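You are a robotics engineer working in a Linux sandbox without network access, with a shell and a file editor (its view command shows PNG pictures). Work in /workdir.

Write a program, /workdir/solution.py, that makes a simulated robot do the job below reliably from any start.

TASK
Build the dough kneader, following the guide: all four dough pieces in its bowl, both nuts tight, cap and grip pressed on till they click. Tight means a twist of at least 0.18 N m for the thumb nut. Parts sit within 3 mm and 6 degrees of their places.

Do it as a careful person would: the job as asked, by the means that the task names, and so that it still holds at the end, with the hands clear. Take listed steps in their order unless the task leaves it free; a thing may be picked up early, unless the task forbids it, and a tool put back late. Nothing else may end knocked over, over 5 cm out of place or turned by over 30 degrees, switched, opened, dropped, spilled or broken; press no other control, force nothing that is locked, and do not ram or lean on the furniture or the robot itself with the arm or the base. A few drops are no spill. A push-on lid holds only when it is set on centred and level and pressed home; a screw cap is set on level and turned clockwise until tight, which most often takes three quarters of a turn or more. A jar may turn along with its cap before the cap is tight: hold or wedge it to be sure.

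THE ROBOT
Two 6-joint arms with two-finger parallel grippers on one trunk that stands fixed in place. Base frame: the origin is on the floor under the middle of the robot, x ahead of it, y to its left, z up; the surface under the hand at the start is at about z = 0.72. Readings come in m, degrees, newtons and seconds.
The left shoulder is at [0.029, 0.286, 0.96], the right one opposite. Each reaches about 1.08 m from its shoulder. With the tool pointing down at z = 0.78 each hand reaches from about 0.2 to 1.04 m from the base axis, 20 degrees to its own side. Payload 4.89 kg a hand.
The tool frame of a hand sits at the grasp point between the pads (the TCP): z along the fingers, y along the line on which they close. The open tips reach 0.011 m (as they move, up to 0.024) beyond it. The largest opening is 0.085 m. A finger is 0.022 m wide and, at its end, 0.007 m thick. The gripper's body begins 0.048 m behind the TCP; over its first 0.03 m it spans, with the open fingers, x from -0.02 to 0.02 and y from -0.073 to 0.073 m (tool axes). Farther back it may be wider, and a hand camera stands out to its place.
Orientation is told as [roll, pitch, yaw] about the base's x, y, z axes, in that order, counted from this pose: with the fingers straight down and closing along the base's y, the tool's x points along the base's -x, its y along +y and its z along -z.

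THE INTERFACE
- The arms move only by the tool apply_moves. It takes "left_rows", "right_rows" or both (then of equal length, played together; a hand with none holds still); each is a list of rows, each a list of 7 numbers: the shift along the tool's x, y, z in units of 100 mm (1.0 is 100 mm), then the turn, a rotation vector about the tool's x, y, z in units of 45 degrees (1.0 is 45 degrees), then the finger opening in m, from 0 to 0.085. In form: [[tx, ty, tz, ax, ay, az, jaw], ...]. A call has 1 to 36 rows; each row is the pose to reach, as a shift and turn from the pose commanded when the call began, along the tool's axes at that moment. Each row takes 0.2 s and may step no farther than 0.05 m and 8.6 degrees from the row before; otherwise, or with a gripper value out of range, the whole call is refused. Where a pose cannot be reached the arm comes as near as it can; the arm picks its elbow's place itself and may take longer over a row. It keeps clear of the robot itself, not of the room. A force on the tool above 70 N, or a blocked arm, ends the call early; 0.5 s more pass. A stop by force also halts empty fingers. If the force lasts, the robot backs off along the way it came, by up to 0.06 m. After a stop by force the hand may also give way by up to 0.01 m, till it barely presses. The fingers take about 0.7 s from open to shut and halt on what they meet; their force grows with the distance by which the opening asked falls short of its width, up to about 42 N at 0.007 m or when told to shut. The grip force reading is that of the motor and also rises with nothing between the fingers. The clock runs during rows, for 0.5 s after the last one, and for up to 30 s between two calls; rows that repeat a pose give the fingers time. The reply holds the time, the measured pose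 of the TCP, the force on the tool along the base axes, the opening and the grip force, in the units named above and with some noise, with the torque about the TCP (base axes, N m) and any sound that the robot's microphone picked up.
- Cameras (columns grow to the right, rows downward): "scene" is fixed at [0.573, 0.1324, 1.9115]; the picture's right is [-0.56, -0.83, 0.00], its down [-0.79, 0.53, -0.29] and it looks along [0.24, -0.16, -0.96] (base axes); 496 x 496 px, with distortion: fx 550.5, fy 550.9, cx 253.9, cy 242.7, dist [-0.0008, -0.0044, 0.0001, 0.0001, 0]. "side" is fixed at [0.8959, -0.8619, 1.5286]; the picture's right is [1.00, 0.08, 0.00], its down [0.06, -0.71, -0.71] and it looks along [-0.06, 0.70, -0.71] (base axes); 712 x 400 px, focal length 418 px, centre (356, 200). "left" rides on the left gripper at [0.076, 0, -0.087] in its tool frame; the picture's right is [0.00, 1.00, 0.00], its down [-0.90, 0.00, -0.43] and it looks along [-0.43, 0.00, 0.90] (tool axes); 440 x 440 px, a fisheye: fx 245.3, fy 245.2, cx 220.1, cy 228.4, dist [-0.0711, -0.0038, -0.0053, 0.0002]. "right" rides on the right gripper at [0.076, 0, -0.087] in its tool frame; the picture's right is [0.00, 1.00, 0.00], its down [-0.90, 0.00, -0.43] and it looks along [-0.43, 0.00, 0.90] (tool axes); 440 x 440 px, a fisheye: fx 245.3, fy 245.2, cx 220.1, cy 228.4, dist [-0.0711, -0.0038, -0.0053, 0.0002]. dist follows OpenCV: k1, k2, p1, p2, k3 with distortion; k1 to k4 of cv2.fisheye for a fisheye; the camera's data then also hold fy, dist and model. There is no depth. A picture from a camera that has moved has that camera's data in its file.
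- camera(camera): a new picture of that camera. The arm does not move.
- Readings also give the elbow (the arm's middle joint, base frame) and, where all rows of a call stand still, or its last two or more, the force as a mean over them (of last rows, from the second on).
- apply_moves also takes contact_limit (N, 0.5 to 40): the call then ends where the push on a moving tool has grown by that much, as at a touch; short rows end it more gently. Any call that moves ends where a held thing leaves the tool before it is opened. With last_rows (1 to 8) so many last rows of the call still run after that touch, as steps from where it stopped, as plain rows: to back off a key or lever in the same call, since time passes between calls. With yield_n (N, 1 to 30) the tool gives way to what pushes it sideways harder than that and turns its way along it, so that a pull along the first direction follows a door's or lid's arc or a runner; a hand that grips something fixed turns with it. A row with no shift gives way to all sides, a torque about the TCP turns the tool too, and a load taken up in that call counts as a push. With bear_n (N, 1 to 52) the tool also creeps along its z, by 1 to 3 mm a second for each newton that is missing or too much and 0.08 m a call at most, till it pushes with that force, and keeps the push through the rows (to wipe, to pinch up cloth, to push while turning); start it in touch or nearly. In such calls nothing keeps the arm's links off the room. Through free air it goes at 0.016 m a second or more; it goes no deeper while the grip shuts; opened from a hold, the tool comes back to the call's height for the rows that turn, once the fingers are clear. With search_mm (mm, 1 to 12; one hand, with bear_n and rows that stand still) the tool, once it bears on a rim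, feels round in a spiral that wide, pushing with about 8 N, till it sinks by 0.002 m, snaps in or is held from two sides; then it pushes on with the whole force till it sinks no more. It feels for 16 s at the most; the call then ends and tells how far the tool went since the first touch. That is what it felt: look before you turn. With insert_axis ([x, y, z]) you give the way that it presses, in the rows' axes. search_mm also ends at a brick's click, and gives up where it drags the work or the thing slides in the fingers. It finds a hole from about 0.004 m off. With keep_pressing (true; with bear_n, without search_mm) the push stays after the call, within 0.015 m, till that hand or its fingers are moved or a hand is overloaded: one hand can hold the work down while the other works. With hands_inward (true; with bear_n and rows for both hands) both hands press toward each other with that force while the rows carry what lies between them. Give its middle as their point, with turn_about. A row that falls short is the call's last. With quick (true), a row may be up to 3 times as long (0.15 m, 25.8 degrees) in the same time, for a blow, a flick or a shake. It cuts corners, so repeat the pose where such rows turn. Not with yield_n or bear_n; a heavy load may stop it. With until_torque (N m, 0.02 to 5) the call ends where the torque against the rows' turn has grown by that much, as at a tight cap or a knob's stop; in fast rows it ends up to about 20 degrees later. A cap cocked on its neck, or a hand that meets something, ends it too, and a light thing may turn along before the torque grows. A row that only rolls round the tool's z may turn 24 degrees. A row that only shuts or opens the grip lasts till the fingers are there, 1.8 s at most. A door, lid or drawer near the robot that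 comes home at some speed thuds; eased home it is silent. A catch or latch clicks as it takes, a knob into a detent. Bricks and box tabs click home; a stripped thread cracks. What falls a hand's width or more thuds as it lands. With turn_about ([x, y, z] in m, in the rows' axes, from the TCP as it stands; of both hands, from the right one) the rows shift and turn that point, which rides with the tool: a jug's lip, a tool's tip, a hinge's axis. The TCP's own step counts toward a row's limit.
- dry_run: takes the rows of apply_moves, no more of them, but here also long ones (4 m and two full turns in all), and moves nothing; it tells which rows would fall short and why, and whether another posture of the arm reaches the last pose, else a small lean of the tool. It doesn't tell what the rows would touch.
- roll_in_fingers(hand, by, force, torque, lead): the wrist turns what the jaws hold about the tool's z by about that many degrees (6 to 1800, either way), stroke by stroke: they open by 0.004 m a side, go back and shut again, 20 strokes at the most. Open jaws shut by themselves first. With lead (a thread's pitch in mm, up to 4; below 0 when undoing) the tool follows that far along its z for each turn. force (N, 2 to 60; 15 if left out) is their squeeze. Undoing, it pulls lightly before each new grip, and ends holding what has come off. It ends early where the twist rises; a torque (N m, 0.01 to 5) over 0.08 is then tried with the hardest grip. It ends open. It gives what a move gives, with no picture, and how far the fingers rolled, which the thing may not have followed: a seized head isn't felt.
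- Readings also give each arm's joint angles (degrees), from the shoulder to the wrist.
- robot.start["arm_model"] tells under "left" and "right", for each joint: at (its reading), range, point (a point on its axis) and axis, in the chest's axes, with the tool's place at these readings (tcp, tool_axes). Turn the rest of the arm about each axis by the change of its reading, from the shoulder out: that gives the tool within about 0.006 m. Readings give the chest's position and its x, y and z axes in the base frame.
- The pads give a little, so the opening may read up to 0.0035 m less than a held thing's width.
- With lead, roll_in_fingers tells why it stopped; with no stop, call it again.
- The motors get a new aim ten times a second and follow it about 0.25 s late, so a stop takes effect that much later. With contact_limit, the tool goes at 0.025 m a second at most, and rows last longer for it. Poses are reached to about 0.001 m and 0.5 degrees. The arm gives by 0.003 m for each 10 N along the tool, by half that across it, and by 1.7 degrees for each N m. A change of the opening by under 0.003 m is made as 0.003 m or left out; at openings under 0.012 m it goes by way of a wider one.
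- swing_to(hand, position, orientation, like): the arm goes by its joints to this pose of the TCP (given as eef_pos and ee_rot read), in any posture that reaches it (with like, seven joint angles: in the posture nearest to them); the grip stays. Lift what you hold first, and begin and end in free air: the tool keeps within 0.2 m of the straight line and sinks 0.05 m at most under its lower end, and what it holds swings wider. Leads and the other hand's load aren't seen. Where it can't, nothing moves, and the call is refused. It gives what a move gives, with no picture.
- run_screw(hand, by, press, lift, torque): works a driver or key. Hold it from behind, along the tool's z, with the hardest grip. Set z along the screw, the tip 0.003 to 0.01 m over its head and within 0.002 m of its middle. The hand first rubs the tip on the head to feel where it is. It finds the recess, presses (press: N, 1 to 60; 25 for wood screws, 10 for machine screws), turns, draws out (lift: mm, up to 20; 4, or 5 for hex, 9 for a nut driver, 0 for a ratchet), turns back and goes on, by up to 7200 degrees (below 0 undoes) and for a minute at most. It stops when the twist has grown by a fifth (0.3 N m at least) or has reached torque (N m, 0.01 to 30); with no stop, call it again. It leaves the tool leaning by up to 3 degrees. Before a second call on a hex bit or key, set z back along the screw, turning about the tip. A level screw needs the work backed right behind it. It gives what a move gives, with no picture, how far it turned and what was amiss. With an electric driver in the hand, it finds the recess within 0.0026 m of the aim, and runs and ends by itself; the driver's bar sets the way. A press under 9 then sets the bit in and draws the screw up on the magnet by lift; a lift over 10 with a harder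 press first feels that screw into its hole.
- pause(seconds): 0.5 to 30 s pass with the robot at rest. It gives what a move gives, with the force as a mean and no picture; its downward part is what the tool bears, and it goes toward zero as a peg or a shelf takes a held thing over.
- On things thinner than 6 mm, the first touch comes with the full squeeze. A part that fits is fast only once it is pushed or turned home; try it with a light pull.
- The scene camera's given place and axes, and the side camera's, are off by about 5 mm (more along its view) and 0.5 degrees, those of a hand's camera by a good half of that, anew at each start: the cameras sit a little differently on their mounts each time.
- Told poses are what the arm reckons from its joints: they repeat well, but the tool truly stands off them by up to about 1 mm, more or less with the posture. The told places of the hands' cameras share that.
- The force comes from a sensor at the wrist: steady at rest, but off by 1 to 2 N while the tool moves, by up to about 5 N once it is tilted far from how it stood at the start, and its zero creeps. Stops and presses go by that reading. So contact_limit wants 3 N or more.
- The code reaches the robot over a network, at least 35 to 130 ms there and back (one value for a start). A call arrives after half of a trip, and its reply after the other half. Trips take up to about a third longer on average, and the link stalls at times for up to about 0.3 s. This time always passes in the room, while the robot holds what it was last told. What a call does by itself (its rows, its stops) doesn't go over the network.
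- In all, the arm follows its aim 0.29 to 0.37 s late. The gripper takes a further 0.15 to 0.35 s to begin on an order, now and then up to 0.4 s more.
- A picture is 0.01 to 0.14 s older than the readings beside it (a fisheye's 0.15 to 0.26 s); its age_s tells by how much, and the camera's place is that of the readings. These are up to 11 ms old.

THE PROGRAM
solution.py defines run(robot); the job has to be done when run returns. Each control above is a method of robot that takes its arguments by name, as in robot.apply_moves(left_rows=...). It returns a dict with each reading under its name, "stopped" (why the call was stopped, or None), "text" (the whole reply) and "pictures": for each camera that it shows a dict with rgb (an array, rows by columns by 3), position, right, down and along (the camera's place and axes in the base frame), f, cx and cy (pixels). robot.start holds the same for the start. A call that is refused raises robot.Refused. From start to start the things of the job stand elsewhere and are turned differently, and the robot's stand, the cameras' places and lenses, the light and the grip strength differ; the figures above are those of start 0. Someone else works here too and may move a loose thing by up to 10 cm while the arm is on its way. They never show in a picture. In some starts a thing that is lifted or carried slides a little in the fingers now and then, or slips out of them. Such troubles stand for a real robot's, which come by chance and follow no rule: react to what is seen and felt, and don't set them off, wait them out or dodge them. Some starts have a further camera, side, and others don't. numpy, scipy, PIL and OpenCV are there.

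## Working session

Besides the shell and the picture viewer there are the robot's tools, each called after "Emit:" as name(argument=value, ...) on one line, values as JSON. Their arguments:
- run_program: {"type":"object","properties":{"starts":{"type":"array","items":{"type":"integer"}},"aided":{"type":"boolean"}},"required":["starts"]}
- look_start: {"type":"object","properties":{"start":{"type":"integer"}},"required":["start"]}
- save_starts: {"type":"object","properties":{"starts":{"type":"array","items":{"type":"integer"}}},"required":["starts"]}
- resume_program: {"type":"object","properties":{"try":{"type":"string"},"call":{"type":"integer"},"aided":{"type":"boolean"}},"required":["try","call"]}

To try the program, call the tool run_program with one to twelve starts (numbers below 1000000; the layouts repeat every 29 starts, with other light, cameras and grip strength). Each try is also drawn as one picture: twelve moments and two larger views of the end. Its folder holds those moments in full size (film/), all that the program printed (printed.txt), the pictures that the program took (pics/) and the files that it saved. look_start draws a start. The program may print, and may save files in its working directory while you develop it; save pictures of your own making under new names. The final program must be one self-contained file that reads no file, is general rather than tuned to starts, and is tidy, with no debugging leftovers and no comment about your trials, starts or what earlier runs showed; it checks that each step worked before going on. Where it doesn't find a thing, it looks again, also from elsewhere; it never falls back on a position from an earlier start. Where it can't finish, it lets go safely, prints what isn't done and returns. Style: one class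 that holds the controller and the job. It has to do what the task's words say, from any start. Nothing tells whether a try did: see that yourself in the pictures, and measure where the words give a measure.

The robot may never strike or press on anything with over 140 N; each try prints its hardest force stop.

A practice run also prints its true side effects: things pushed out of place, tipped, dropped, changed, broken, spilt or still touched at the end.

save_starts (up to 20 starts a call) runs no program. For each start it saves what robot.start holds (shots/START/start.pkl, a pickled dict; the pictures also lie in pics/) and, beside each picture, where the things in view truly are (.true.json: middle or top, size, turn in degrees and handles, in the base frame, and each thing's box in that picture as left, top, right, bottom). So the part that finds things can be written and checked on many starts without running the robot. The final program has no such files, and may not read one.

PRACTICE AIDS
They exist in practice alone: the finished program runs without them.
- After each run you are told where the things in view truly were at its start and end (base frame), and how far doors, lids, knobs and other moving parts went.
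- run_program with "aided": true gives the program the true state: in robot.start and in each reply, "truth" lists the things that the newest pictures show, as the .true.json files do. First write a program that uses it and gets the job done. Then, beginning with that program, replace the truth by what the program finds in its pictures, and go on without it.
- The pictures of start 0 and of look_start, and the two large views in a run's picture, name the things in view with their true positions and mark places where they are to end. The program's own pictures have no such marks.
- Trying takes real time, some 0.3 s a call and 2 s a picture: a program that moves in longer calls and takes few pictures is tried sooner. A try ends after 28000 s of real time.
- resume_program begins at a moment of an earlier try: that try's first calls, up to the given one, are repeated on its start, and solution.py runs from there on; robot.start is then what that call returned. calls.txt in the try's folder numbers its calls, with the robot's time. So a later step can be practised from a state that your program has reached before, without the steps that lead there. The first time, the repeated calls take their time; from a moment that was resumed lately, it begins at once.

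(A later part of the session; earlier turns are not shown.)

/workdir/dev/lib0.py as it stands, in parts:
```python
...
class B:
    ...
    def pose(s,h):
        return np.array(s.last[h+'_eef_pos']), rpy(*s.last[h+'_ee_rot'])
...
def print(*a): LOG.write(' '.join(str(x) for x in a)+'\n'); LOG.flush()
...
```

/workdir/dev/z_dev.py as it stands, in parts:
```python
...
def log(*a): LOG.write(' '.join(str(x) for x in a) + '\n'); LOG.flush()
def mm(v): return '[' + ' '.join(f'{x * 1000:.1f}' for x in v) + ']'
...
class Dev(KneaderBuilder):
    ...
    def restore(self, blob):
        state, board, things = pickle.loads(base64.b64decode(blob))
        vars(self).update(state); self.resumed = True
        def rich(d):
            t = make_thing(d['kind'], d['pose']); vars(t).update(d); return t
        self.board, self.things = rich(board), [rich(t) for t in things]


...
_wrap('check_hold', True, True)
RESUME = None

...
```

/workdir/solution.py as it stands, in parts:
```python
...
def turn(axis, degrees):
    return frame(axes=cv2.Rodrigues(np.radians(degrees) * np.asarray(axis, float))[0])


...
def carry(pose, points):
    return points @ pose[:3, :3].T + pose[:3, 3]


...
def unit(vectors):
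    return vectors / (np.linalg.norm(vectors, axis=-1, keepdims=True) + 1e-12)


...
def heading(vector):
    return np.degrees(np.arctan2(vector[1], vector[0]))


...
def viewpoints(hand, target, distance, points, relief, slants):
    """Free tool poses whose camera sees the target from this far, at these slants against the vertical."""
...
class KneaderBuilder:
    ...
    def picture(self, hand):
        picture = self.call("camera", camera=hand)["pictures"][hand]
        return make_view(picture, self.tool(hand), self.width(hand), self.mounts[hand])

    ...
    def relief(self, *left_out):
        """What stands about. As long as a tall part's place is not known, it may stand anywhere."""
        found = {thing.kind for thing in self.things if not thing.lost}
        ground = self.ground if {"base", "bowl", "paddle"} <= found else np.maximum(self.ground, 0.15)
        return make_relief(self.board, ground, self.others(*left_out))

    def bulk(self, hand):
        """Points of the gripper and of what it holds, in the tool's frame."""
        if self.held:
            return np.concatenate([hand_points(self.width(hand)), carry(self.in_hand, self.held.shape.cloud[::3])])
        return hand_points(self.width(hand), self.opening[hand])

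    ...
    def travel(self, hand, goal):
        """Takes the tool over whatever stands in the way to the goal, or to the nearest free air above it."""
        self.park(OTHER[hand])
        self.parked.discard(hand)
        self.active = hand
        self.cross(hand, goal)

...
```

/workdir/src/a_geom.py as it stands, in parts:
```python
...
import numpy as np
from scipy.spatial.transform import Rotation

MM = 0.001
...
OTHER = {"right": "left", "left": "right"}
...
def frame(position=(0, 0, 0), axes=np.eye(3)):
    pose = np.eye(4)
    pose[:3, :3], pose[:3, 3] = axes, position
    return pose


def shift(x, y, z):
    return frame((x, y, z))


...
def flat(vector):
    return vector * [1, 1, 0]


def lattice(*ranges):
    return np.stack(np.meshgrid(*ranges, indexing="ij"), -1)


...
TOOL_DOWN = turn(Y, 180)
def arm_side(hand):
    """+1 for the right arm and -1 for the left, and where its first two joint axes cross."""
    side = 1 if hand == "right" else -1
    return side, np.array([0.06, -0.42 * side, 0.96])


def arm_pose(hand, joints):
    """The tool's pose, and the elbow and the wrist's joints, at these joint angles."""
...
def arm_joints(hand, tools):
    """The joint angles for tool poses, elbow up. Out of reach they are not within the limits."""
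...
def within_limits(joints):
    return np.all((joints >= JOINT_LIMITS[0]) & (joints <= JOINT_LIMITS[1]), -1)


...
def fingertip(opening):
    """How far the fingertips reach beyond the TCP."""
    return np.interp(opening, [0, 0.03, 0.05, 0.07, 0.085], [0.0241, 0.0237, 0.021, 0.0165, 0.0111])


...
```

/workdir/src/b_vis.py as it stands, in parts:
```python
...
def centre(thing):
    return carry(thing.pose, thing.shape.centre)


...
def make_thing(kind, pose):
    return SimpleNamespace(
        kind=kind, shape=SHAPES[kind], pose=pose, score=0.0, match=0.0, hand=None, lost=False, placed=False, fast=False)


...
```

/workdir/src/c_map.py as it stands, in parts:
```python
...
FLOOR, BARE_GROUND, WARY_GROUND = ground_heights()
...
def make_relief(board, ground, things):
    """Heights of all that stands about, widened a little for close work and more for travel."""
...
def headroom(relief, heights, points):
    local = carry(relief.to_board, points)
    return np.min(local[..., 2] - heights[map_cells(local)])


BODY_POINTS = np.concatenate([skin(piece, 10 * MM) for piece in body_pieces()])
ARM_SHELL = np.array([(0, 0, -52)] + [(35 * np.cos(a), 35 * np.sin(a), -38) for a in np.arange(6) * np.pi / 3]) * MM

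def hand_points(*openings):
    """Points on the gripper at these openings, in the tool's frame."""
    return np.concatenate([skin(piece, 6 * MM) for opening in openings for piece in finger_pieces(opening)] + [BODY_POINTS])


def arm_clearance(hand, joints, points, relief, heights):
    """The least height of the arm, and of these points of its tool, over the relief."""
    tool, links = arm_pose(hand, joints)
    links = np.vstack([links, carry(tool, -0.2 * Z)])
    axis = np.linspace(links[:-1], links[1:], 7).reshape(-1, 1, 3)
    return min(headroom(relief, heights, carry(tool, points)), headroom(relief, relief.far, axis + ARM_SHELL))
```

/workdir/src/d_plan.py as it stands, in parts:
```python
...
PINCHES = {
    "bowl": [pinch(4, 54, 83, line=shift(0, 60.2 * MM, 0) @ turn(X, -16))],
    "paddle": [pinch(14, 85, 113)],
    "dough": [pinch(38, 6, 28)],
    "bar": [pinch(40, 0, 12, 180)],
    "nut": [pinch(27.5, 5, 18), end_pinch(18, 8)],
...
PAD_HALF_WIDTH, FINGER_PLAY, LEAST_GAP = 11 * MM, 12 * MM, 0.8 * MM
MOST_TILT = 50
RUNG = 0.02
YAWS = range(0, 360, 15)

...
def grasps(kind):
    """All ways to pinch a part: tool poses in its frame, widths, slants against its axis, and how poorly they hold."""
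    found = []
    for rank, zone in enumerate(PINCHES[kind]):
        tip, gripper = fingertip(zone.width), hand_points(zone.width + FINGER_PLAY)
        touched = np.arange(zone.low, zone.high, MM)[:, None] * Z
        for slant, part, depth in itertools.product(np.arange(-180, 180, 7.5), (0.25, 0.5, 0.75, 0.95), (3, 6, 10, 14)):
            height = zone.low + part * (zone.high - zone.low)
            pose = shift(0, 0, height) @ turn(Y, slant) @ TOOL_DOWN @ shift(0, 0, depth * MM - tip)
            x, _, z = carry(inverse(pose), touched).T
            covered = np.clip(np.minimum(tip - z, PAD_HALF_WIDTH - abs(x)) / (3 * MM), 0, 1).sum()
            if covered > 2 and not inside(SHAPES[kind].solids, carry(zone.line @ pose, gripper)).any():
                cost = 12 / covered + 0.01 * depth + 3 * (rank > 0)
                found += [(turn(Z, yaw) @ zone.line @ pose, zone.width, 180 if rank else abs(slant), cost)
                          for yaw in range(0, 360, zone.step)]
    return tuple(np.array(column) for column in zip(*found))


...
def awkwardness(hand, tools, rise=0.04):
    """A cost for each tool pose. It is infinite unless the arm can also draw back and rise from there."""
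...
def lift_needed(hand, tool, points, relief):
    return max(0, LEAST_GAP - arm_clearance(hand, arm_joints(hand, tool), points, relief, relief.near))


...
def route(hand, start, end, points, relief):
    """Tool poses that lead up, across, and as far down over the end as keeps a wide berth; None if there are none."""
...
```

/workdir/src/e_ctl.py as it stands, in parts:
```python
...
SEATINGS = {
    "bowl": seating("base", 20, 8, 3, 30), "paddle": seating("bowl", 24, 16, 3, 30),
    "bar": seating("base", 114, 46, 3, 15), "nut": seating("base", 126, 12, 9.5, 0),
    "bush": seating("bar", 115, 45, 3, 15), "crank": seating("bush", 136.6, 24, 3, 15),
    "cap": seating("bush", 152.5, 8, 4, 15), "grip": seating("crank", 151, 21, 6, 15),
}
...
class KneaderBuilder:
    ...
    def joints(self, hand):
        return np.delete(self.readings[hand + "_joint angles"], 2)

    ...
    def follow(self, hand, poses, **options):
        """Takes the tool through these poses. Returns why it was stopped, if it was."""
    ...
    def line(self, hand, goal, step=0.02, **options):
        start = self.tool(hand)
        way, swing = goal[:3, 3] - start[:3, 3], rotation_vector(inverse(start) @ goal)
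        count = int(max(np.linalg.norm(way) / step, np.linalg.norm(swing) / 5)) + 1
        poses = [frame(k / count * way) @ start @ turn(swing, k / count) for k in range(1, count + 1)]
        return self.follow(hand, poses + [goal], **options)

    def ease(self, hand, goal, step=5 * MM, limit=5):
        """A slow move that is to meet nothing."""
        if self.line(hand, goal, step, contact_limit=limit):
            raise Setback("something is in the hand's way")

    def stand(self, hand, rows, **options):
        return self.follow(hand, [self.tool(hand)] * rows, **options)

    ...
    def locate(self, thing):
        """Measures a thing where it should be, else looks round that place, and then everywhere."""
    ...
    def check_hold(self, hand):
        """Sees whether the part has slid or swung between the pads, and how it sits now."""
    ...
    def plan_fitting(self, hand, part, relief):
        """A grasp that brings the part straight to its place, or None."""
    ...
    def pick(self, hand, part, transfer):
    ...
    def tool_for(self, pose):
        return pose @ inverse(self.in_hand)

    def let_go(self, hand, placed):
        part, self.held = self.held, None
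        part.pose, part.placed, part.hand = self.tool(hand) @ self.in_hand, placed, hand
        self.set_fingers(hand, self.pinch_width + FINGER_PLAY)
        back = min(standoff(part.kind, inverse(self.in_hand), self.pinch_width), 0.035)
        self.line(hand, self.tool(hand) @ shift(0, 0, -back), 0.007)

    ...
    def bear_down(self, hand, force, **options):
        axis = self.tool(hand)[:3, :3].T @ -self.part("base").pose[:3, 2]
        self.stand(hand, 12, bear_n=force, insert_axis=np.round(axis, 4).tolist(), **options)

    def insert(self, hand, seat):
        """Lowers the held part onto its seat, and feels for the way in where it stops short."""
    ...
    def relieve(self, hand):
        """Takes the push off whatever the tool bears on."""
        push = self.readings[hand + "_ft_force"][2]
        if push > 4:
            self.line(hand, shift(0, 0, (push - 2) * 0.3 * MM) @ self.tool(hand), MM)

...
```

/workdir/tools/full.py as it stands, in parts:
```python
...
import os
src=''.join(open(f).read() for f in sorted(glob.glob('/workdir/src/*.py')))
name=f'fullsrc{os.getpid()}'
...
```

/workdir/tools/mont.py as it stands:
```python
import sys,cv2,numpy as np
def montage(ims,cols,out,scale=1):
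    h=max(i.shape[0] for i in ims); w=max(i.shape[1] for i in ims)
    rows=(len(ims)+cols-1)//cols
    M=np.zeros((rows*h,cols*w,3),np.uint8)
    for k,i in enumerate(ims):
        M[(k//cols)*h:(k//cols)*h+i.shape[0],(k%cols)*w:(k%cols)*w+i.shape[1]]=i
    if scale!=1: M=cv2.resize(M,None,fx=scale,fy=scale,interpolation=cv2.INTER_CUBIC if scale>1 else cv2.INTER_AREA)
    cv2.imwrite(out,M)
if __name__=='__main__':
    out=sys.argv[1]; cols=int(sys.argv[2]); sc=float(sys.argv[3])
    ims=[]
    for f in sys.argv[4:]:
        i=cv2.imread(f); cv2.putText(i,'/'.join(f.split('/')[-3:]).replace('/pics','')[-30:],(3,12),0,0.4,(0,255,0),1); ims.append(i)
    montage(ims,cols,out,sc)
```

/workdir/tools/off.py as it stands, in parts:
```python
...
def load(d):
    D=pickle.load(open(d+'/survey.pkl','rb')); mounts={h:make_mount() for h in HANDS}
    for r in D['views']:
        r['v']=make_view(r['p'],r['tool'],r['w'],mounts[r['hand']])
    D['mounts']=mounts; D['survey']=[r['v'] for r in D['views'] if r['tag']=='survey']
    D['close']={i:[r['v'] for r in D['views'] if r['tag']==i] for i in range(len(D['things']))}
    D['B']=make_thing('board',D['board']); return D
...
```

View /workdir/runs/014_start5/film/11_1968s.png

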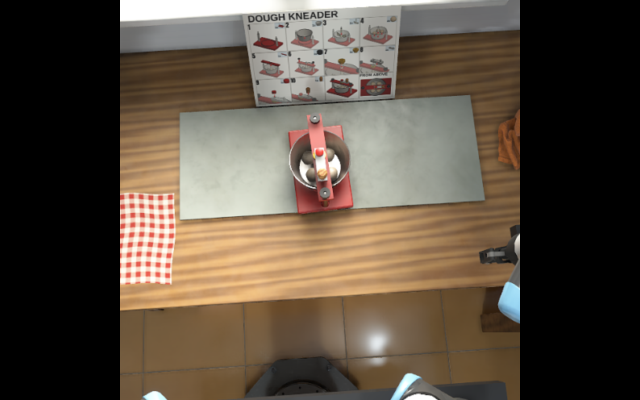

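```bash
cd /workdir; grep -n "^==" runs/014_start3/log.txt | tail -8; cat > tools/mk.py <<'E'
"""mk.py RUN CALL [extra.py]: solution.py that resumes from the state saved at that call."""
import sys,pickle,base64,glob
run,call=sys.argv[1],int(sys.argv[2])
f=open(f'/workdir/runs/{run}/states.pkl','rb'); S=None
while True:
    try: s=pickle.load(f)
    except EOFError: break
    if s[0]['n']==call: S=s
assert S
src=''.join(open(p).read() for p in sorted(glob.glob('/workdir/src/*.py')))+open('/workdir/dev/z_dev.py').read()
src=src.replace('RESUME = None','RESUME = '+repr(base64.b64encode(pickle.dumps(S)).decode()))
for e in sys.argv[3:]: src+='\n\n'+open(e).read()
open('/workdir/solution.py','w').write(src); compile(src,'s','exec'); print('ok')
E
cat > dev/g1.py <<'E'
def run(robot):
    b = Dev(robot); b.restore(RESUME)
    for hand in ('right', 'left'):
      for y in ((-0.1, 0.0) if hand == 'right' else (0.1,)):
        for (x, z) in ((0.20, 0.05), (0.26, 0.14)):
            target = carry(b.board.pose, np.array([x, y, z]))
            for d in (0.16, 0.2, 0.25, 0.3):
                ch = viewpoints(hand, target, d, b.bulk(hand), b.relief(), (35, 45, 55, 65))
                ch = [c for c in ch if abs(c.azimuth) < 50 or abs(c.azimuth) > 130]
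                if ch: break
            want = carry(turn(Z, heading(b.board.pose[:3, 0])), unit(np.array([0.8, 0, -0.6])))
            if ch:
                c = max(ch, key=lambda c: c.sight @ want); log(d, c.azimuth, c.sight)
                b.travel(hand, c.tool); b.picture(hand)
E
python tools/mk.py 014_start3 $(grep "^== advance grip" runs/014_start3/log.txt | tail -2 | head -1 | awk '{print $5}') dev/g1.py
```

```text
435:== advance bush call 436 t 1285 cpu 89 pics 125
442:== advance crank call 442 t 1297 cpu 91 pics 128
470:== advance crank call 463 t 1344 cpu 93 pics 133
477:== advance cap call 469 t 1356 cpu 94 pics 136
508:== advance cap call 493 t 1409 cpu 96 pics 141
514:== advance grip call 499 t 1420 cpu 98 pics 144
542:== advance grip call 522 t 1470 cpu 100 pics 149
576:== advance grip call 561 t 1560 cpu 106 pics 161
ok
```

Emit:
resume_program(try="014_start3", call=522, aided=true)

```text
start 3: the program ran to its end; ended at 1505 s after 17 calls; force stops 0; side effects: kn lump1 broken; kn lump2 broken; picture: runs/015_start3/film.png
truly, at the start (base frame, m): kneader base middle [0.822, -0.1, 0.798], turned -90.0 degrees; kneader bowl middle [0.882, 0.155, 0.769], turned -90.0 degrees; dough paddle middle [0.917, -0.325, 0.797], turned -90.0 degrees; dough piece middle [0.728, 0.242, 0.745], turned 50.0 degrees; dough piece middle [0.659, 0.319, 0.745], turned -37.0 degrees; dough piece middle [0.699, 0.142, 0.745], turned 27.0 degrees; dough piece middle [0.61, -0.044, 0.736], turned 161.0 degrees; cross bar middle [0.79, -0.457, 0.735], turned 102.0 degrees; brass bush middle [0.686, -0.515, 0.739], turned -157.0 degrees; crank arm middle [0.687, -0.227, 0.747], turned 125.0 degrees; thumb nut middle [0.984, -0.401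, 0.738], turned -169.0 degrees; thumb nut middle [0.962, -0.536, 0.738], turned 15.0 degrees; red cap middle [0.604, -0.583, 0.727], turned -98.0 degrees; wooden grip middle [0.806, 0.305, 0.741], turned 91.0 degrees; orange t-shirt middle [0.843, -0.696, 0.752], its own corners (two of the hem, then the upper outer ends) [[0.764, -0.7, 0.721], [0.836, -0.692, 0.721], [0.892, -0.794, 0.721], [0.788, -0.619, 0.721]], the middle of its top edge [0.927, -0.718, 0.725], 21% lying open
truly, at the end (base frame, m): kneader base middle [0.822, -0.1, 0.798], turned -90.0 degrees; kneader bowl middle [0.821, -0.099, 0.789], turned -54.0 degrees; dough paddle middle [0.822, -0.1, 0.821], turned -88.0 degrees; dough piece middle [0.845, -0.07, 0.769], turned 108.0 degrees; dough piece middle [0.797, -0.069, 0.769], turned -78.0 degrees; dough piece middle [0.851, -0.125, 0.769], turned -64.0 degrees; dough piece middle [0.793, -0.128, 0.769], turned -171.0 degrees; cross bar middle [0.823, -0.101, 0.849], turned -90.0 degrees; brass bush middle [0.823, -0.101, 0.854], turned -128.0 degrees; crank arm middle [0.824, -0.132, 0.883], turned -88.0 degrees; thumb nut middle [0.822, -0.206, 0.864], turned -179.0 degrees; thumb nut middle [0.822, 0.006, 0.864], turned 28.0 degrees; red cap middle [0.823, -0.102, 0.889], turned -23.0 degrees; wooden grip middle [0.531, -0.132, 0.741], turned 162.0 degrees; kneader guide middle [1.086, -0.1, 0.853], turned -90.0 degrees; grey work board middle [0.822, -0.1, 0.724], turned -90.0 degrees
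truly, parts that move: kitchen scale tare button slides from 0 (shut) to 2 (open) mm: -0 at the start, -0 to -0 on the way, -0 at the end
```

```bash
cd /workdir; ls runs/015_start3/pics | tail; cat runs/015_start3/log.txt | cut -c1-150 | head -30; python - <<'E'
import glob,cv2,sys
sys.path.insert(0,'tools')
from mont import montage
f=sorted(x for x in glob.glob('runs/015_start3/pics/*.png') if '/000' not in x)[-6:]
print(f)
montage([cv2.imread(x) for x in f],3,'v/a.png',1.3)
E
```

```text
583_right.json
583_right.png
585_right.json
585_right.png
587_right.json
587_right.png
593_left.json
593_left.png
595_left.json
595_left.png
0.2 0 [ 0.70710678  0.         -0.70710678]
   # 526 camera
0.16 0 [ 0.90630779  0.         -0.42261826]
   # 528 camera
0.2 15 [ 0.6830127   0.1830127  -0.70710678]
   # 530 camera
0.16 0 [ 0.90630779  0.         -0.42261826]
   # 532 camera
0.2 -30 [ 0.70940648 -0.40957602 -0.57357644]
   # 537 camera
0.2 0 [ 0.90630779  0.         -0.42261826]
   # 539 camera
['runs/015_start3/pics/581_right.png', 'runs/015_start3/pics/583_right.png', 'runs/015_start3/pics/585_right.png', 'runs/015_start3/pics/587_right.png', 'runs/015_start3/pics/593_left.png', 'runs/015_start3/pics/595_left.png']
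```

View /workdir/v/a.png

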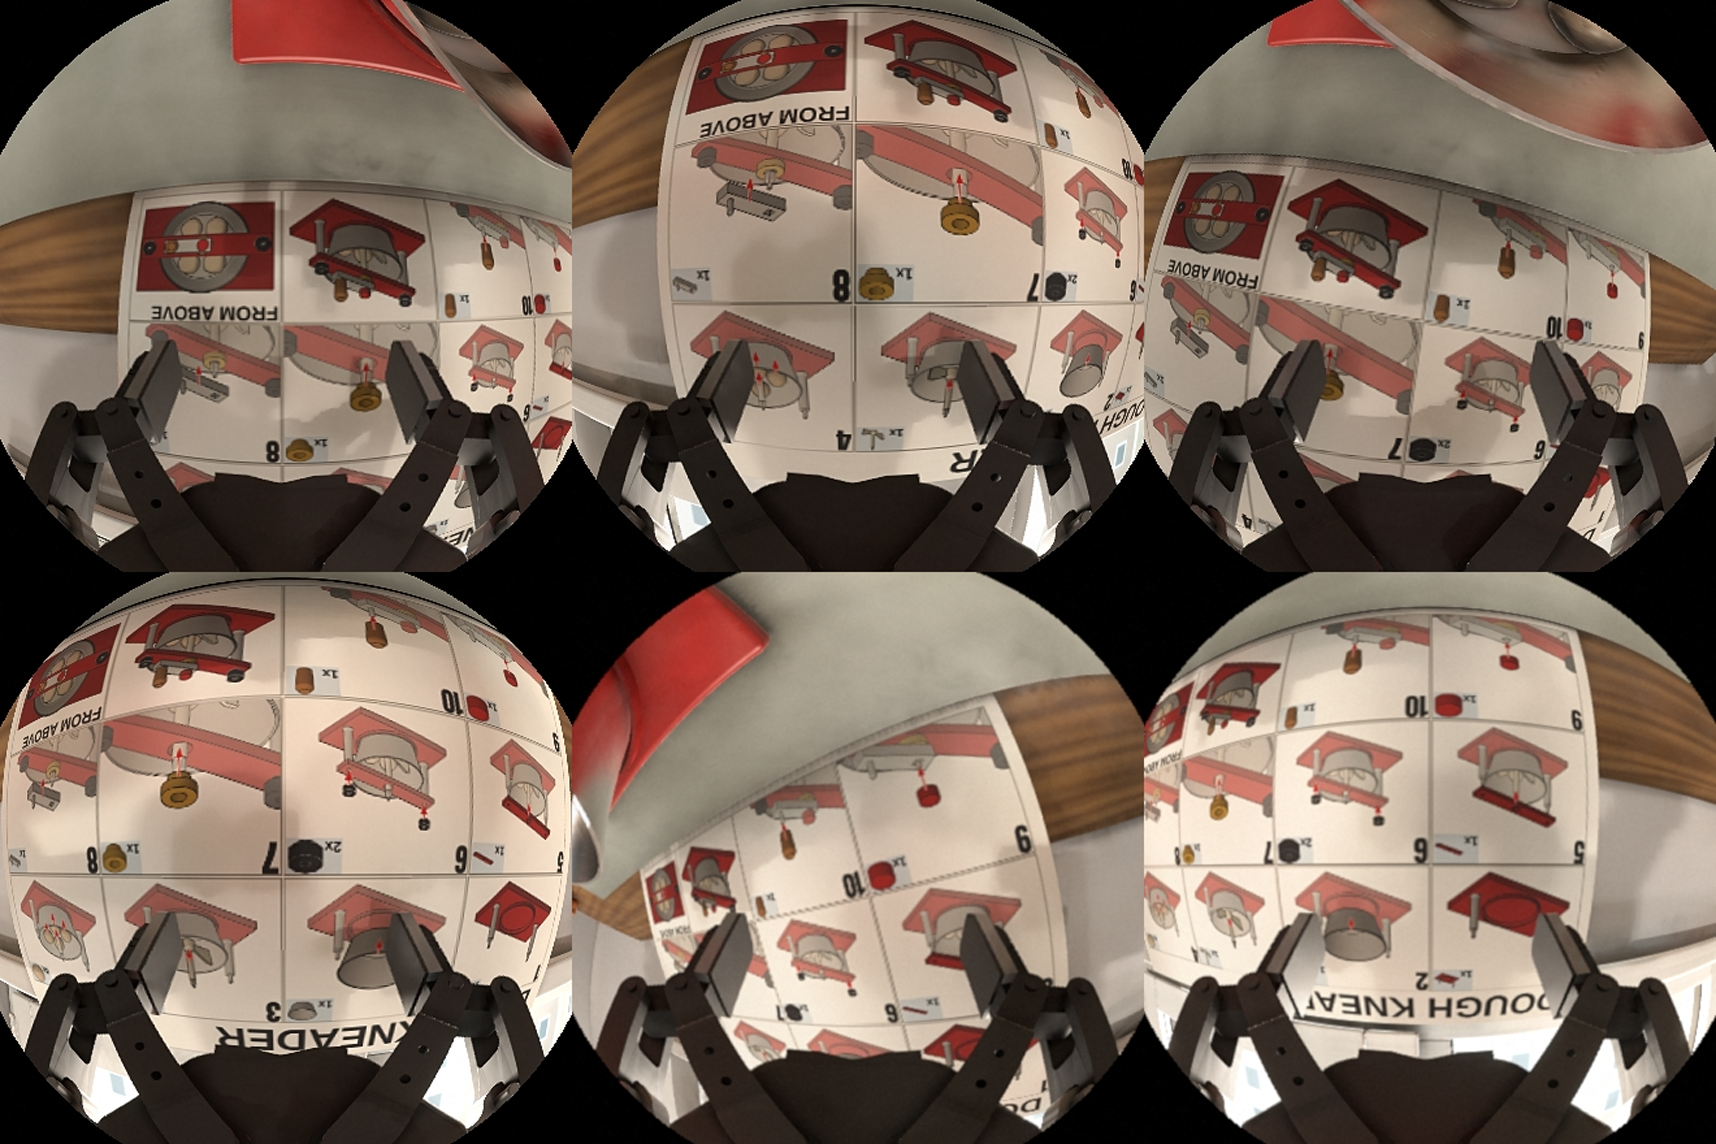

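```bash
cd /workdir; python - <<'E'
import re
p='src/a_geom.py'; s=open(p).read()
s=s.replace("from scipy.spatial.transform import Rotation","from scipy.spatial import cKDTree\nfrom scipy.spatial.transform import Rotation")
open(p,'w').write(s)

p='src/c_map.py'; s=open(p).read()
old=s[s.index("def arm_clearance"):]
new='''def arm_axis(tool, links):
    """Points along the middle of the arm, from the elbow to the gripper's body."""
    links = np.vstack([links, carry(tool, -0.2 * Z)])
    return np.linspace(links[:-1], links[1:], 7).reshape(-1, 3)


def arm_clearance(hand, joints, points, relief, heights):
    """The least height of the arm, and of these points of its tool, over the relief."""
    tool, links = arm_pose(hand, joints)
    shell = arm_axis(tool, links)[:, None] + ARM_SHELL
    return min(headroom(relief, heights, carry(tool, points)), headroom(relief, relief.far, shell))


def arm_hull(hand, joints, points):
    """Points on the arm, and these points of its tool, in the base frame."""
    tool, links = arm_pose(hand, joints)
    axis = np.vstack([np.linspace(arm_side(hand)[1], links[0], 8), arm_axis(tool, links)])
    ball = ARM_RADIUS * unit(lattice(*[(-1, 0, 1)] * 3).reshape(-1, 3))
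    return np.concatenate([carry(tool, points), (axis[:, None] + ball).reshape(-1, 3)])
'''
s=s.replace(old,new)
s=s.replace("ARM_SHELL = np.array(","ARM_RADIUS = 62 * MM\nARM_SHELL = np.array(")
open(p,'w').write(s)

p='src/d_plan.py'; s=open(p).read()
s=s.replace('''        tip, gripper = fingertip(zone.width), hand_points(zone.width + FINGER_PLAY)
''','''        tip, gripper = fingertip(zone.width), hand_points(zone.width + 4 * MM, zone.width + FINGER_PLAY)
        gripper = np.concatenate([gripper + 1.5 * MM * (Z + side * X) for side in (-1, 1)])
''')
s+='''

def reach_past(hand, start, spot, other_arm, relief):
    """A way for the shut fingers to come down on the spot, aslant and clear of the other arm; None if there is none."""
    points, tree = hand_points(0), cKDTree(other_arm)

    def gap(tools):
        return min(tree.query(arm_hull(hand, joints, points))[0].min() for joints in arm_joints(hand, np.array(tools)))

    tools = []
    for way, tilt, yaw in itertools.product(YAWS, (20, 30, 40, 49), (0, 90, 180, 270)):
        tool = frame(spot) @ turn(Z, way) @ turn(Y, tilt) @ turn(Z, yaw) @ TOOL_DOWN
        edge = np.sign(-tool[2, :3].round(3)) * [PAD_HALF_WIDTH, 7 * MM, fingertip(0)]
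        tools.append(tool @ frame(-edge))
    costs = awkwardness(hand, np.array(tools))
    usable = [k for k in np.flatnonzero(np.isfinite(costs)) if gap([tools[k]]) > ARM_GAP]
    for k in sorted(usable, key=lambda k: costs[k] - 60 * min(gap([tools[k]]), 2 * ARM_GAP)):
        over = shift(0, 0, 0.012) @ tools[k]
        before = over @ shift(0, 0, -0.07)
        if within_limits(arm_joints(hand, before)) and not lift_needed(hand, over, points, relief):
            poses = route(hand, start, arm_joints(hand, before), points, relief)
            if poses and gap(poses + [before, over]) > ARM_GAP:
                return SimpleNamespace(poses=poses, before=before, over=over, touch=tools[k])
    return None
'''
s=s.replace("MOST_TILT = 50\n","MOST_TILT = 50\nARM_GAP = 0.02\n")
open(p,'w').write(s)
E
cat > dev/g2.py <<'E'
def show(b, tag):
    r = b.call('camera', camera='scene') if False else None
    T = [(t['name'], mm(np.array(t['centre'])), t['tilt']) for t in b.robot.camera(camera='scene')['truth'] + b.robot.camera(camera='side')['truth'] if t['name'] in ('crank arm', 'red cap', 'wooden grip', 'kneader base')]
    log(tag, T)

def run(robot):
    b = Dev(robot); b.restore(RESUME)
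    part = b.part('grip'); b.locate(part); hand = part.hand
    tr = b.plan_fitting(hand, part, b.relief(part))
    b.pick(hand, part, tr)
    seat = tr.goal; rule = SEATINGS['grip']
    over = lambda h: b.tool_for(seat @ shift(0, 0, h))
    b.travel(hand, over(0.036)); b.check_hold(hand); b.ease(hand, over(0.036))
    b.line(hand, over(0.025), 3 * MM, contact_limit=4); b.line(hand, over(-0.003), 1.5 * MM, contact_limit=4)
    log('CALL', b.n)
    helper = OTHER[hand]; cap = b.part('cap')
    rear = unit(flat(centre(cap) - seat[:3, 3]))
    spot = carry(cap.pose, 0.015 * Z) + 0.003 * rear
    way = reach_past(helper, b.joints(helper), spot, arm_hull(hand, b.joints(hand), b.bulk(hand)), b.relief())
    log(way.touch.round(3), time.process_time() - b.t0)
    held, b.held = b.held, None
    b.opening[helper] = 0.0
    b.follow(helper, way.poses + way.poses[-1:] * 2)
    b.ease(helper, way.before); b.ease(helper, way.over)
    b.line(helper, shift(0, 0, -0.005) @ way.touch, 1.5 * MM, contact_limit=4)
    axis = unit(b.tool(helper)[:3, :3].T @ -Z * [1, 1, 2])
    b.stand(helper, 16, bear_n=45, insert_axis=axis.round(4).tolist(), keep_pressing=True)
    show(b, 'steady')
    for f in (10, 15, 20, 25, 30):
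        b.bear_down(hand, f)
        log('    helper', b.readings[helper + '_ft_force'], b.readings[helper + '_eef_pos'])
        show(b, f)
        if b.clicked: break
    b.relieve(hand)
    b.line(helper, way.over, 3 * MM); b.line(helper, way.before, 0.01)
    b.follow(helper, way.poses[::-1])
    b.held = held
    b.let_go(hand, True)
    b.locate(part); show(b, 'end')
E
python tools/mk.py 014_start3 522 dev/g2.py; python - <<'E'
import sys,time; sys.path.insert(0,'/workdir/tools')
from full import *
for k in PINCHES:
    t=time.time(); g=grasps(k); print(k,len(g[0]),[(round(w*1000,1),int((g[1]==w).sum())) for w in np.unique(g[1])],round(time.time()-t,1))
E
```

```text
ok
bowl 4176 [(np.float64(4.0), 4176)] 0.5
paddle 12024 [(np.float64(14.0), 12024)] 0.6
dough 18432 [(np.float64(38.0), 18432)] 0.5
bar 836 [(np.float64(40.0), 836)] 0.3
nut 18977 [(np.float64(18.0), 761), (np.float64(27.5), 18216)] 0.7
bush 19367 [(np.float64(21.0), 935), (np.float64(33.5), 18432)] 1.0
crank 2874 [(np.float64(6.8), 1650), (np.float64(26.0), 1224)] 2.5
cap 18312 [(np.float64(21.6), 18312)] 0.5
grip 19023 [(np.float64(26.0), 18264), (np.float64(43.0), 759)] 0.8
```

Emit:
resume_program(try="014_start3", call=522, aided=true)

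```text
start 3: the program crashed; ended at 1550 s after 35 calls; force stops 0; side effects: kn lump1 broken; kn lump2 broken; kn grip is still touched; picture: runs/016_start3/film.png
truly, at the start (base frame, m): kneader base middle [0.822, -0.1, 0.798], turned -90.0 degrees; kneader bowl middle [0.882, 0.155, 0.769], turned -90.0 degrees; dough paddle middle [0.917, -0.325, 0.797], turned -90.0 degrees; dough piece middle [0.728, 0.242, 0.745], turned 50.0 degrees; dough piece middle [0.659, 0.319, 0.745], turned -37.0 degrees; dough piece middle [0.699, 0.142, 0.745], turned 27.0 degrees; dough piece middle [0.61, -0.044, 0.736], turned 161.0 degrees; cross bar middle [0.79, -0.457, 0.735], turned 102.0 degrees; brass bush middle [0.686, -0.515, 0.739], turned -157.0 degrees; crank arm middle [0.687, -0.227, 0.747], turned 125.0 degrees; thumb nut middle [0.984, -0.401, 0.738], turned -169.0 degrees; thumb nut middle [0.962, -0.536, 0.738], turned 15.0 degrees; red cap middle [0.604, -0.583, 0.727], turned -98.0 degrees; wooden grip middle [0.806, 0.305, 0.741], turned 91.0 degrees; orange t-shirt middle [0.843, -0.696, 0.752], its own corners (two of the hem, then the upper outer ends) [[0.764, -0.7, 0.721], [0.836, -0.692, 0.721], [0.892, -0.794, 0.721], [0.788, -0.619, 0.721]], the middle of its top edge [0.927, -0.718, 0.725], 21% lying open
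truly, at the end (base frame, m): kneader base middle [0.822, -0.1, 0.798], turned -90.0 degrees; kneader bowl middle [0.821, -0.099, 0.789], turned -54.0 degrees; dough paddle middle [0.822, -0.101, 0.821], turned -87.0 degrees; dough piece middle [0.845, -0.07, 0.769], turned 108.0 degrees; dough piece middle [0.797, -0.069, 0.769], turned -78.0 degrees; dough piece middle [0.793, -0.128, 0.769], turned -171.0 degrees; cross bar middle [0.823, -0.101, 0.849], turned -90.0 degrees; brass bush middle [0.823, -0.101, 0.855], turned -128.0 degrees; crank arm middle [0.825, -0.133, 0.882], turned -87.0 degrees; thumb nut middle [0.822, -0.206, 0.864], turned -179.0 degrees; thumb nut middle [0.822, 0.006, 0.864], turned 28.0 degrees; red cap middle [0.823, -0.103, 0.889], turned -22.0 degrees; wooden grip middle [0.827, -0.164, 0.901], turned 162.0 degrees; grey work board middle [0.822, -0.1, 0.724], turned -90.0 degrees; kneader guide middle [1.086, -0.1, 0.853], turned -90.0 degrees; napkin middle [0.611, 0.489, 0.72], its own corners [[0.478, 0.625, 0.721], [0.474, 0.365, 0.721], [0.737, 0.358, 0.721], [0.741, 0.618, 0.722]], 100% lying open
truly, parts that move: kitchen scale tare button slides from 0 (shut) to 2 (open) mm: -0 at the start, -0 to -0 on the way, -0 at the end
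Traceback (most recent call last):
  File "solution.py", line 1840, in run
    log(way.touch.round(3), time.process_time() - b.t0)
        ^^^^^^^^^
AttributeError: 'NoneType' object has no attribute 'touch'
```

```bash
cd /workdir; tail -8 runs/016_start3/log.txt | cut -c1-200; cat tools/full.py; cat /tmp/p2.py; ls /tmp/cal2_*; cat > /tmp/s1.py <<'E'
import sys,time,pickle; sys.path.insert(0,'/workdir/tools')
from full import *
def states(run):
    f=open(f'/workdir/runs/{run}/states.pkl','rb'); S=[]
    while True:
        try: S.append(pickle.load(f))
        except EOFError: return S
def rich(d):
    t=make_thing(d['kind'],d['pose']); vars(t).update(d); return t
S=[s for s in states('014_start3') if s[0]['n']==522][0]
board,things=rich(S[1]),[rich(t) for t in S[2]]
cap=[t for t in things if t.kind=='cap'][0]
relief=make_relief(board,WARY_GROUND,[t for t in things if t.kind!='grip'])
worker=frame([0.8276,-0.1639,0.9259])@turn(Z,15)@TOOL_DOWN
other=arm_hull('right',arm_joints('right',worker),hand_points(0.026))
spot=carry(cap.pose,0.015*Z)+0.003*Y
hand='left'; points,tree=hand_points(0),cKDTree(other)
for way,tilt,yaw in itertools.product((-120,-90,-60,-30,0,30,60,90,120),(30,40,49),(0,90,180,270)):
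    tool = frame(spot) @ turn(Z, way) @ turn(Y, tilt) @ turn(Z, yaw) @ TOOL_DOWN
    edge = np.sign(-tool[2, :3].round(3)) * [PAD_HALF_WIDTH, 7 * MM, fingertip(0)]
    tool=tool@frame(-edge); c=awkwardness(hand,tool[None])[0]
    if np.isfinite(c):
        j=arm_joints(hand,tool); d=tree.query(arm_hull(hand,j,points))[0]
        over=shift(0,0,.012)@tool
        print(way,tilt,yaw,round(c,1),j.round(),'gap',round(d.min()*1000),d.argmin(),len(points),'lift',round(1000*lift_needed(hand,over,points,relief)))
E
python /tmp/s1.py
```

```text
     fit check_hold grip match 0.51 score 49 moved [1.2 0.3 1.0] rot [-0.2  0.7 -0. ]
     fit check_hold grip match 0.47 score 40 moved [2.3 0.6 1.4] rot [-0.4  1.4 -0. ]
     fit check_hold grip match 0.16 score -17 moved [1.5 0.4 0.6] rot [ 0.9 -3.4  0. ]
     held at [826.4 -164.2 938.8] lean 0.3 yaw 0 | minus truth [1.4 -0.2 0.8] tilt 1 yaw 162.0
   # 555 1543s right=2 contact_limit=5 [827.7 -162.9 961.9] [0.0, 0.2, 15.1] F [0.0, 0.7, 0.0] T [-0.1, 0.02, 0.01] w 26.5 f 42.0  
   # 556 1545s right=5 contact_limit=4 [827.7 -163.9 951.4] [-0.1, -0.2, 15.1] F [0.2, 1.1, 0.7] T [-0.14, 0.04, 0.0] w 26.5 f 42.1  
   # 557 1550s right=20 contact_limit=4 [828.0 -163.7 925.4] [-0.1, -0.3, 15.1] F [0.2, 0.8, 4.2] T [-0.09, 0.09, 0.01] w 26.5 f 41.7  
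CALL 557
import sys,pickle,json,glob,time,numpy as np,cv2
sys.path.insert(0,'/workdir/tools')
from mont import montage
import os
src=''.join(open(f).read() for f in sorted(glob.glob('/workdir/src/*.py')))
name=f'fullsrc{os.getpid()}'
open(f'/tmp/{name}.py','w').write(src); sys.path.insert(0,'/tmp')
exec(f'from {name} import *')
M=sys.modules[name]
import atexit; atexit.register(lambda: os.remove(f'/tmp/{name}.py'))
def tool_of(r,h): return frame(r[h+'_eef_pos'],Rotation.from_euler('xyz',r[h+'_ee_rot'],degrees=True).as_matrix())@TOOL_DOWN
def draw(view,things,scale=2,box=None,others=True):
    im=cv2.resize(view.image.clip(0,255).astype(np.uint8)[:,:,::-1],None,fx=scale,fy=scale,interpolation=cv2.INTER_CUBIC)
    for t in things:
        sh=outline(t,camera_pose(view)[:3,3],[o for o in things if o is not t and o.kind!='board'] if others else ())
        if len(sh)==0: continue
        px=project(view,carry(t.pose,t.shape.points[sh])); px=px[in_picture(view,px)]
        for p in (px+.5)*scale-.5: 
            im[int(round(p[1])),int(round(p[0]))]=(0,255,0)
            if scale<=2: im[int(round(p[1]))+1,int(round(p[0]))]=(0,255,0)
    if box is not None:
        c=(project(view,box[0])*scale).astype(int); r=box[1]
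        im=cv2.copyMakeBorder(im,r,r,r,r,0); c=np.clip(c,0,440*scale); im=im[c[1]:c[1]+2*r,c[0]:c[0]+2*r]
    return im
import sys; sys.path.insert(0,'/workdir/tools')
from full import *
cv2.setNumThreads(1)
class R: start={}
def tl(t): return f'tilt{angle_between(t[:3,2],-Z):.0f}'
for n in sys.argv[1].split(','):
    bp,m,T=pickle.load(open(f'/tmp/cal2_{n}.pkl','rb'))
    b=KneaderBuilder(R); b.board=make_thing('board',bp); b.things=[make_thing(k,p) for k,p in T]
    for t in b.things: t.pose=settled(t,False)
    base=b.part('base'); H=nearer_hand(centre(base))
    ok=b.nuts_within_reach(H,base.pose,0.012)
    print('== start',n,'layout',int(n)%29,H,'reach ok',ok,[t.kind for t in b.things].count('dough'))
    if not ok:
        t0=time.time(); pull=b.plan_pull(H,base); print('   pull',round(pull.length,3),round(heading(pull.way)),[t.kind for t in pull.in_way],round(time.time()-t0,1))
        for part in pull.in_way:
            hand=nearer_hand(centre(part)); crowded=make_relief(b.board,b.ground,b.others(part)+pull.swept)
            tr=choose_transfer(hand,part,b.relief(part),laid_out(free_spots(crowded,part,hand,H),lowered(part)),most_gap=MOST_FALL)
            print('    moved',tr and tr.goal[:3,3].round(3)); part.pose=tr.goal
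        base.pose=frame(pull.length*pull.way)@base.pose
    for kind in GUIDE_ORDER:
        for part in b.parts(kind):
            out=f'{kind} lean{lean(part.pose):.0f}:'
            for it in range(5):
                t0=time.time(); hand=nearer_hand(centre(part))
                for b.ground in (WARY_GROUND,BARE_GROUND):
                    f=b.plan_fitting(hand,part,b.relief(part)); tr=f or b.plan_staging(hand,part,b.relief(part))
                    if tr: break
                if not tr: out+=f' NONE({hand},{time.time()-t0:.1f}s)'; part.pose=b.seats(part)[0] if kind!='dough' else part.pose; part.placed=True; break
                out+=f" [{hand[0]} {'FIT' if f else 'stage'}{'' if b.ground is WARY_GROUND else ' bare'} w{tr.width*1000:.0f} {tl(part.pose@tr.grasp)}>{tl(tr.goal@tr.grasp)} ->lean{lean(tr.goal):.0f}"
                if kind=='dough' and f: out+=f" gap{(lowest(make_thing('dough',tr.goal))-b.part('bowl').pose[2,3]-0.0035)*1000:.0f}"
                out+=f' {time.time()-t0:.1f}s]'
                part.pose=tr.goal
                if f: part.placed=True; break
                part.pose=settled(part,False)
            if 'stage' in out or 'NONE' in out or 'bare' in out: print('  ',out,flush=True)
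/tmp/cal2_29.pkl
/tmp/cal2_30.pkl
/tmp/cal2_31.pkl
/tmp/cal2_34.pkl
/tmp/cal2_36.pkl
/tmp/cal2_38.pkl
/tmp/cal2_40.pkl
/tmp/cal2_43.pkl
/tmp/cal2_44.pkl
/tmp/cal2_52.pkl
/tmp/cal2_53.pkl
/tmp/cal2_55.pkl
90 30 0 1.9 [ 18.  59.  40. 110.  62. 111.] gap 1 2312 2350 lift 0
90 30 90 2.3 [  18.   59.   41.  110.   62. -159.] gap 1 851 2350 lift 0
90 30 180 1.6 [ 18.  59.  40. 110.  62. -69.] gap 7 800 2350 lift 0
90 30 270 1.5 [ 18.  59.  41. 110.  62.  21.] gap 1 584 2350 lift 0
90 40 0 3.0 [ 16.  57.  48. 118.  52. 110.] gap 6 2345 2350 lift 0
90 40 90 3.4 [  16.   57.   49.  119.   52. -160.] gap 2 1135 2350 lift 0
90 40 180 2.7 [ 16.  57.  48. 118.  52. -70.] gap 13 799 2350 lift 0
90 40 270 2.6 [ 16.  57.  49. 119.  52.  20.] gap 2 329 2350 lift 0
90 49 0 4.3 [ 14.  57.  54. 126.  43. 111.] gap 20 532 2350 lift 0
90 49 90 4.7 [  14.   57.   54.  126.   43. -160.] gap 6 1101 2350 lift 0
90 49 180 4.0 [ 14.  57.  54. 126.  43. -69.] gap 20 799 2350 lift 0
90 49 270 3.9 [ 14.  57.  54. 126.  43.  20.] gap 6 383 2350 lift 0
120 30 0 2.2 [ 21.  53.  55. 132.  72. 145.] gap 1 2322 2350 lift 0
120 30 90 2.0 [  21.   53.   56.  133.   72. -125.] gap 1 1085 2350 lift 0
120 30 180 1.5 [ 21.  53.  55. 132.  72. -35.] gap 2 145 2350 lift 0
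120 30 270 1.5 [ 21.  53.  56. 133.  72.  55.] gap 1 367 2350 lift 0
120 40 0 3.3 [ 19.  51.  64. 148.  65. 146.] gap 6 2348 2350 lift 0
120 40 90 3.1 [  19.   51.   65.  149.   65. -124.] gap 2 957 2350 lift 0
120 40 180 2.6 [ 19.  51.  64. 148.  65. -34.] gap 9 134 2350 lift 0
120 40 270 2.7 [ 19.  51.  65. 149.  65.  56.] gap 2 503 2350 lift 0
120 49 0 4.6 [ 18.  52.  70. 162.  59. 149.] gap 16 1215 2350 lift 0
120 49 90 4.3 [  17.   52.   71.  163.   59. -121.] gap 2 907 2350 lift 0
120 49 180 3.9 [ 18.  52.  70. 162.  59. -31.] gap 16 134 2350 lift 0
120 49 270 4.0 [ 17.  52.  71. 163.  59.  59.] gap 2 640 2350 lift 0
```

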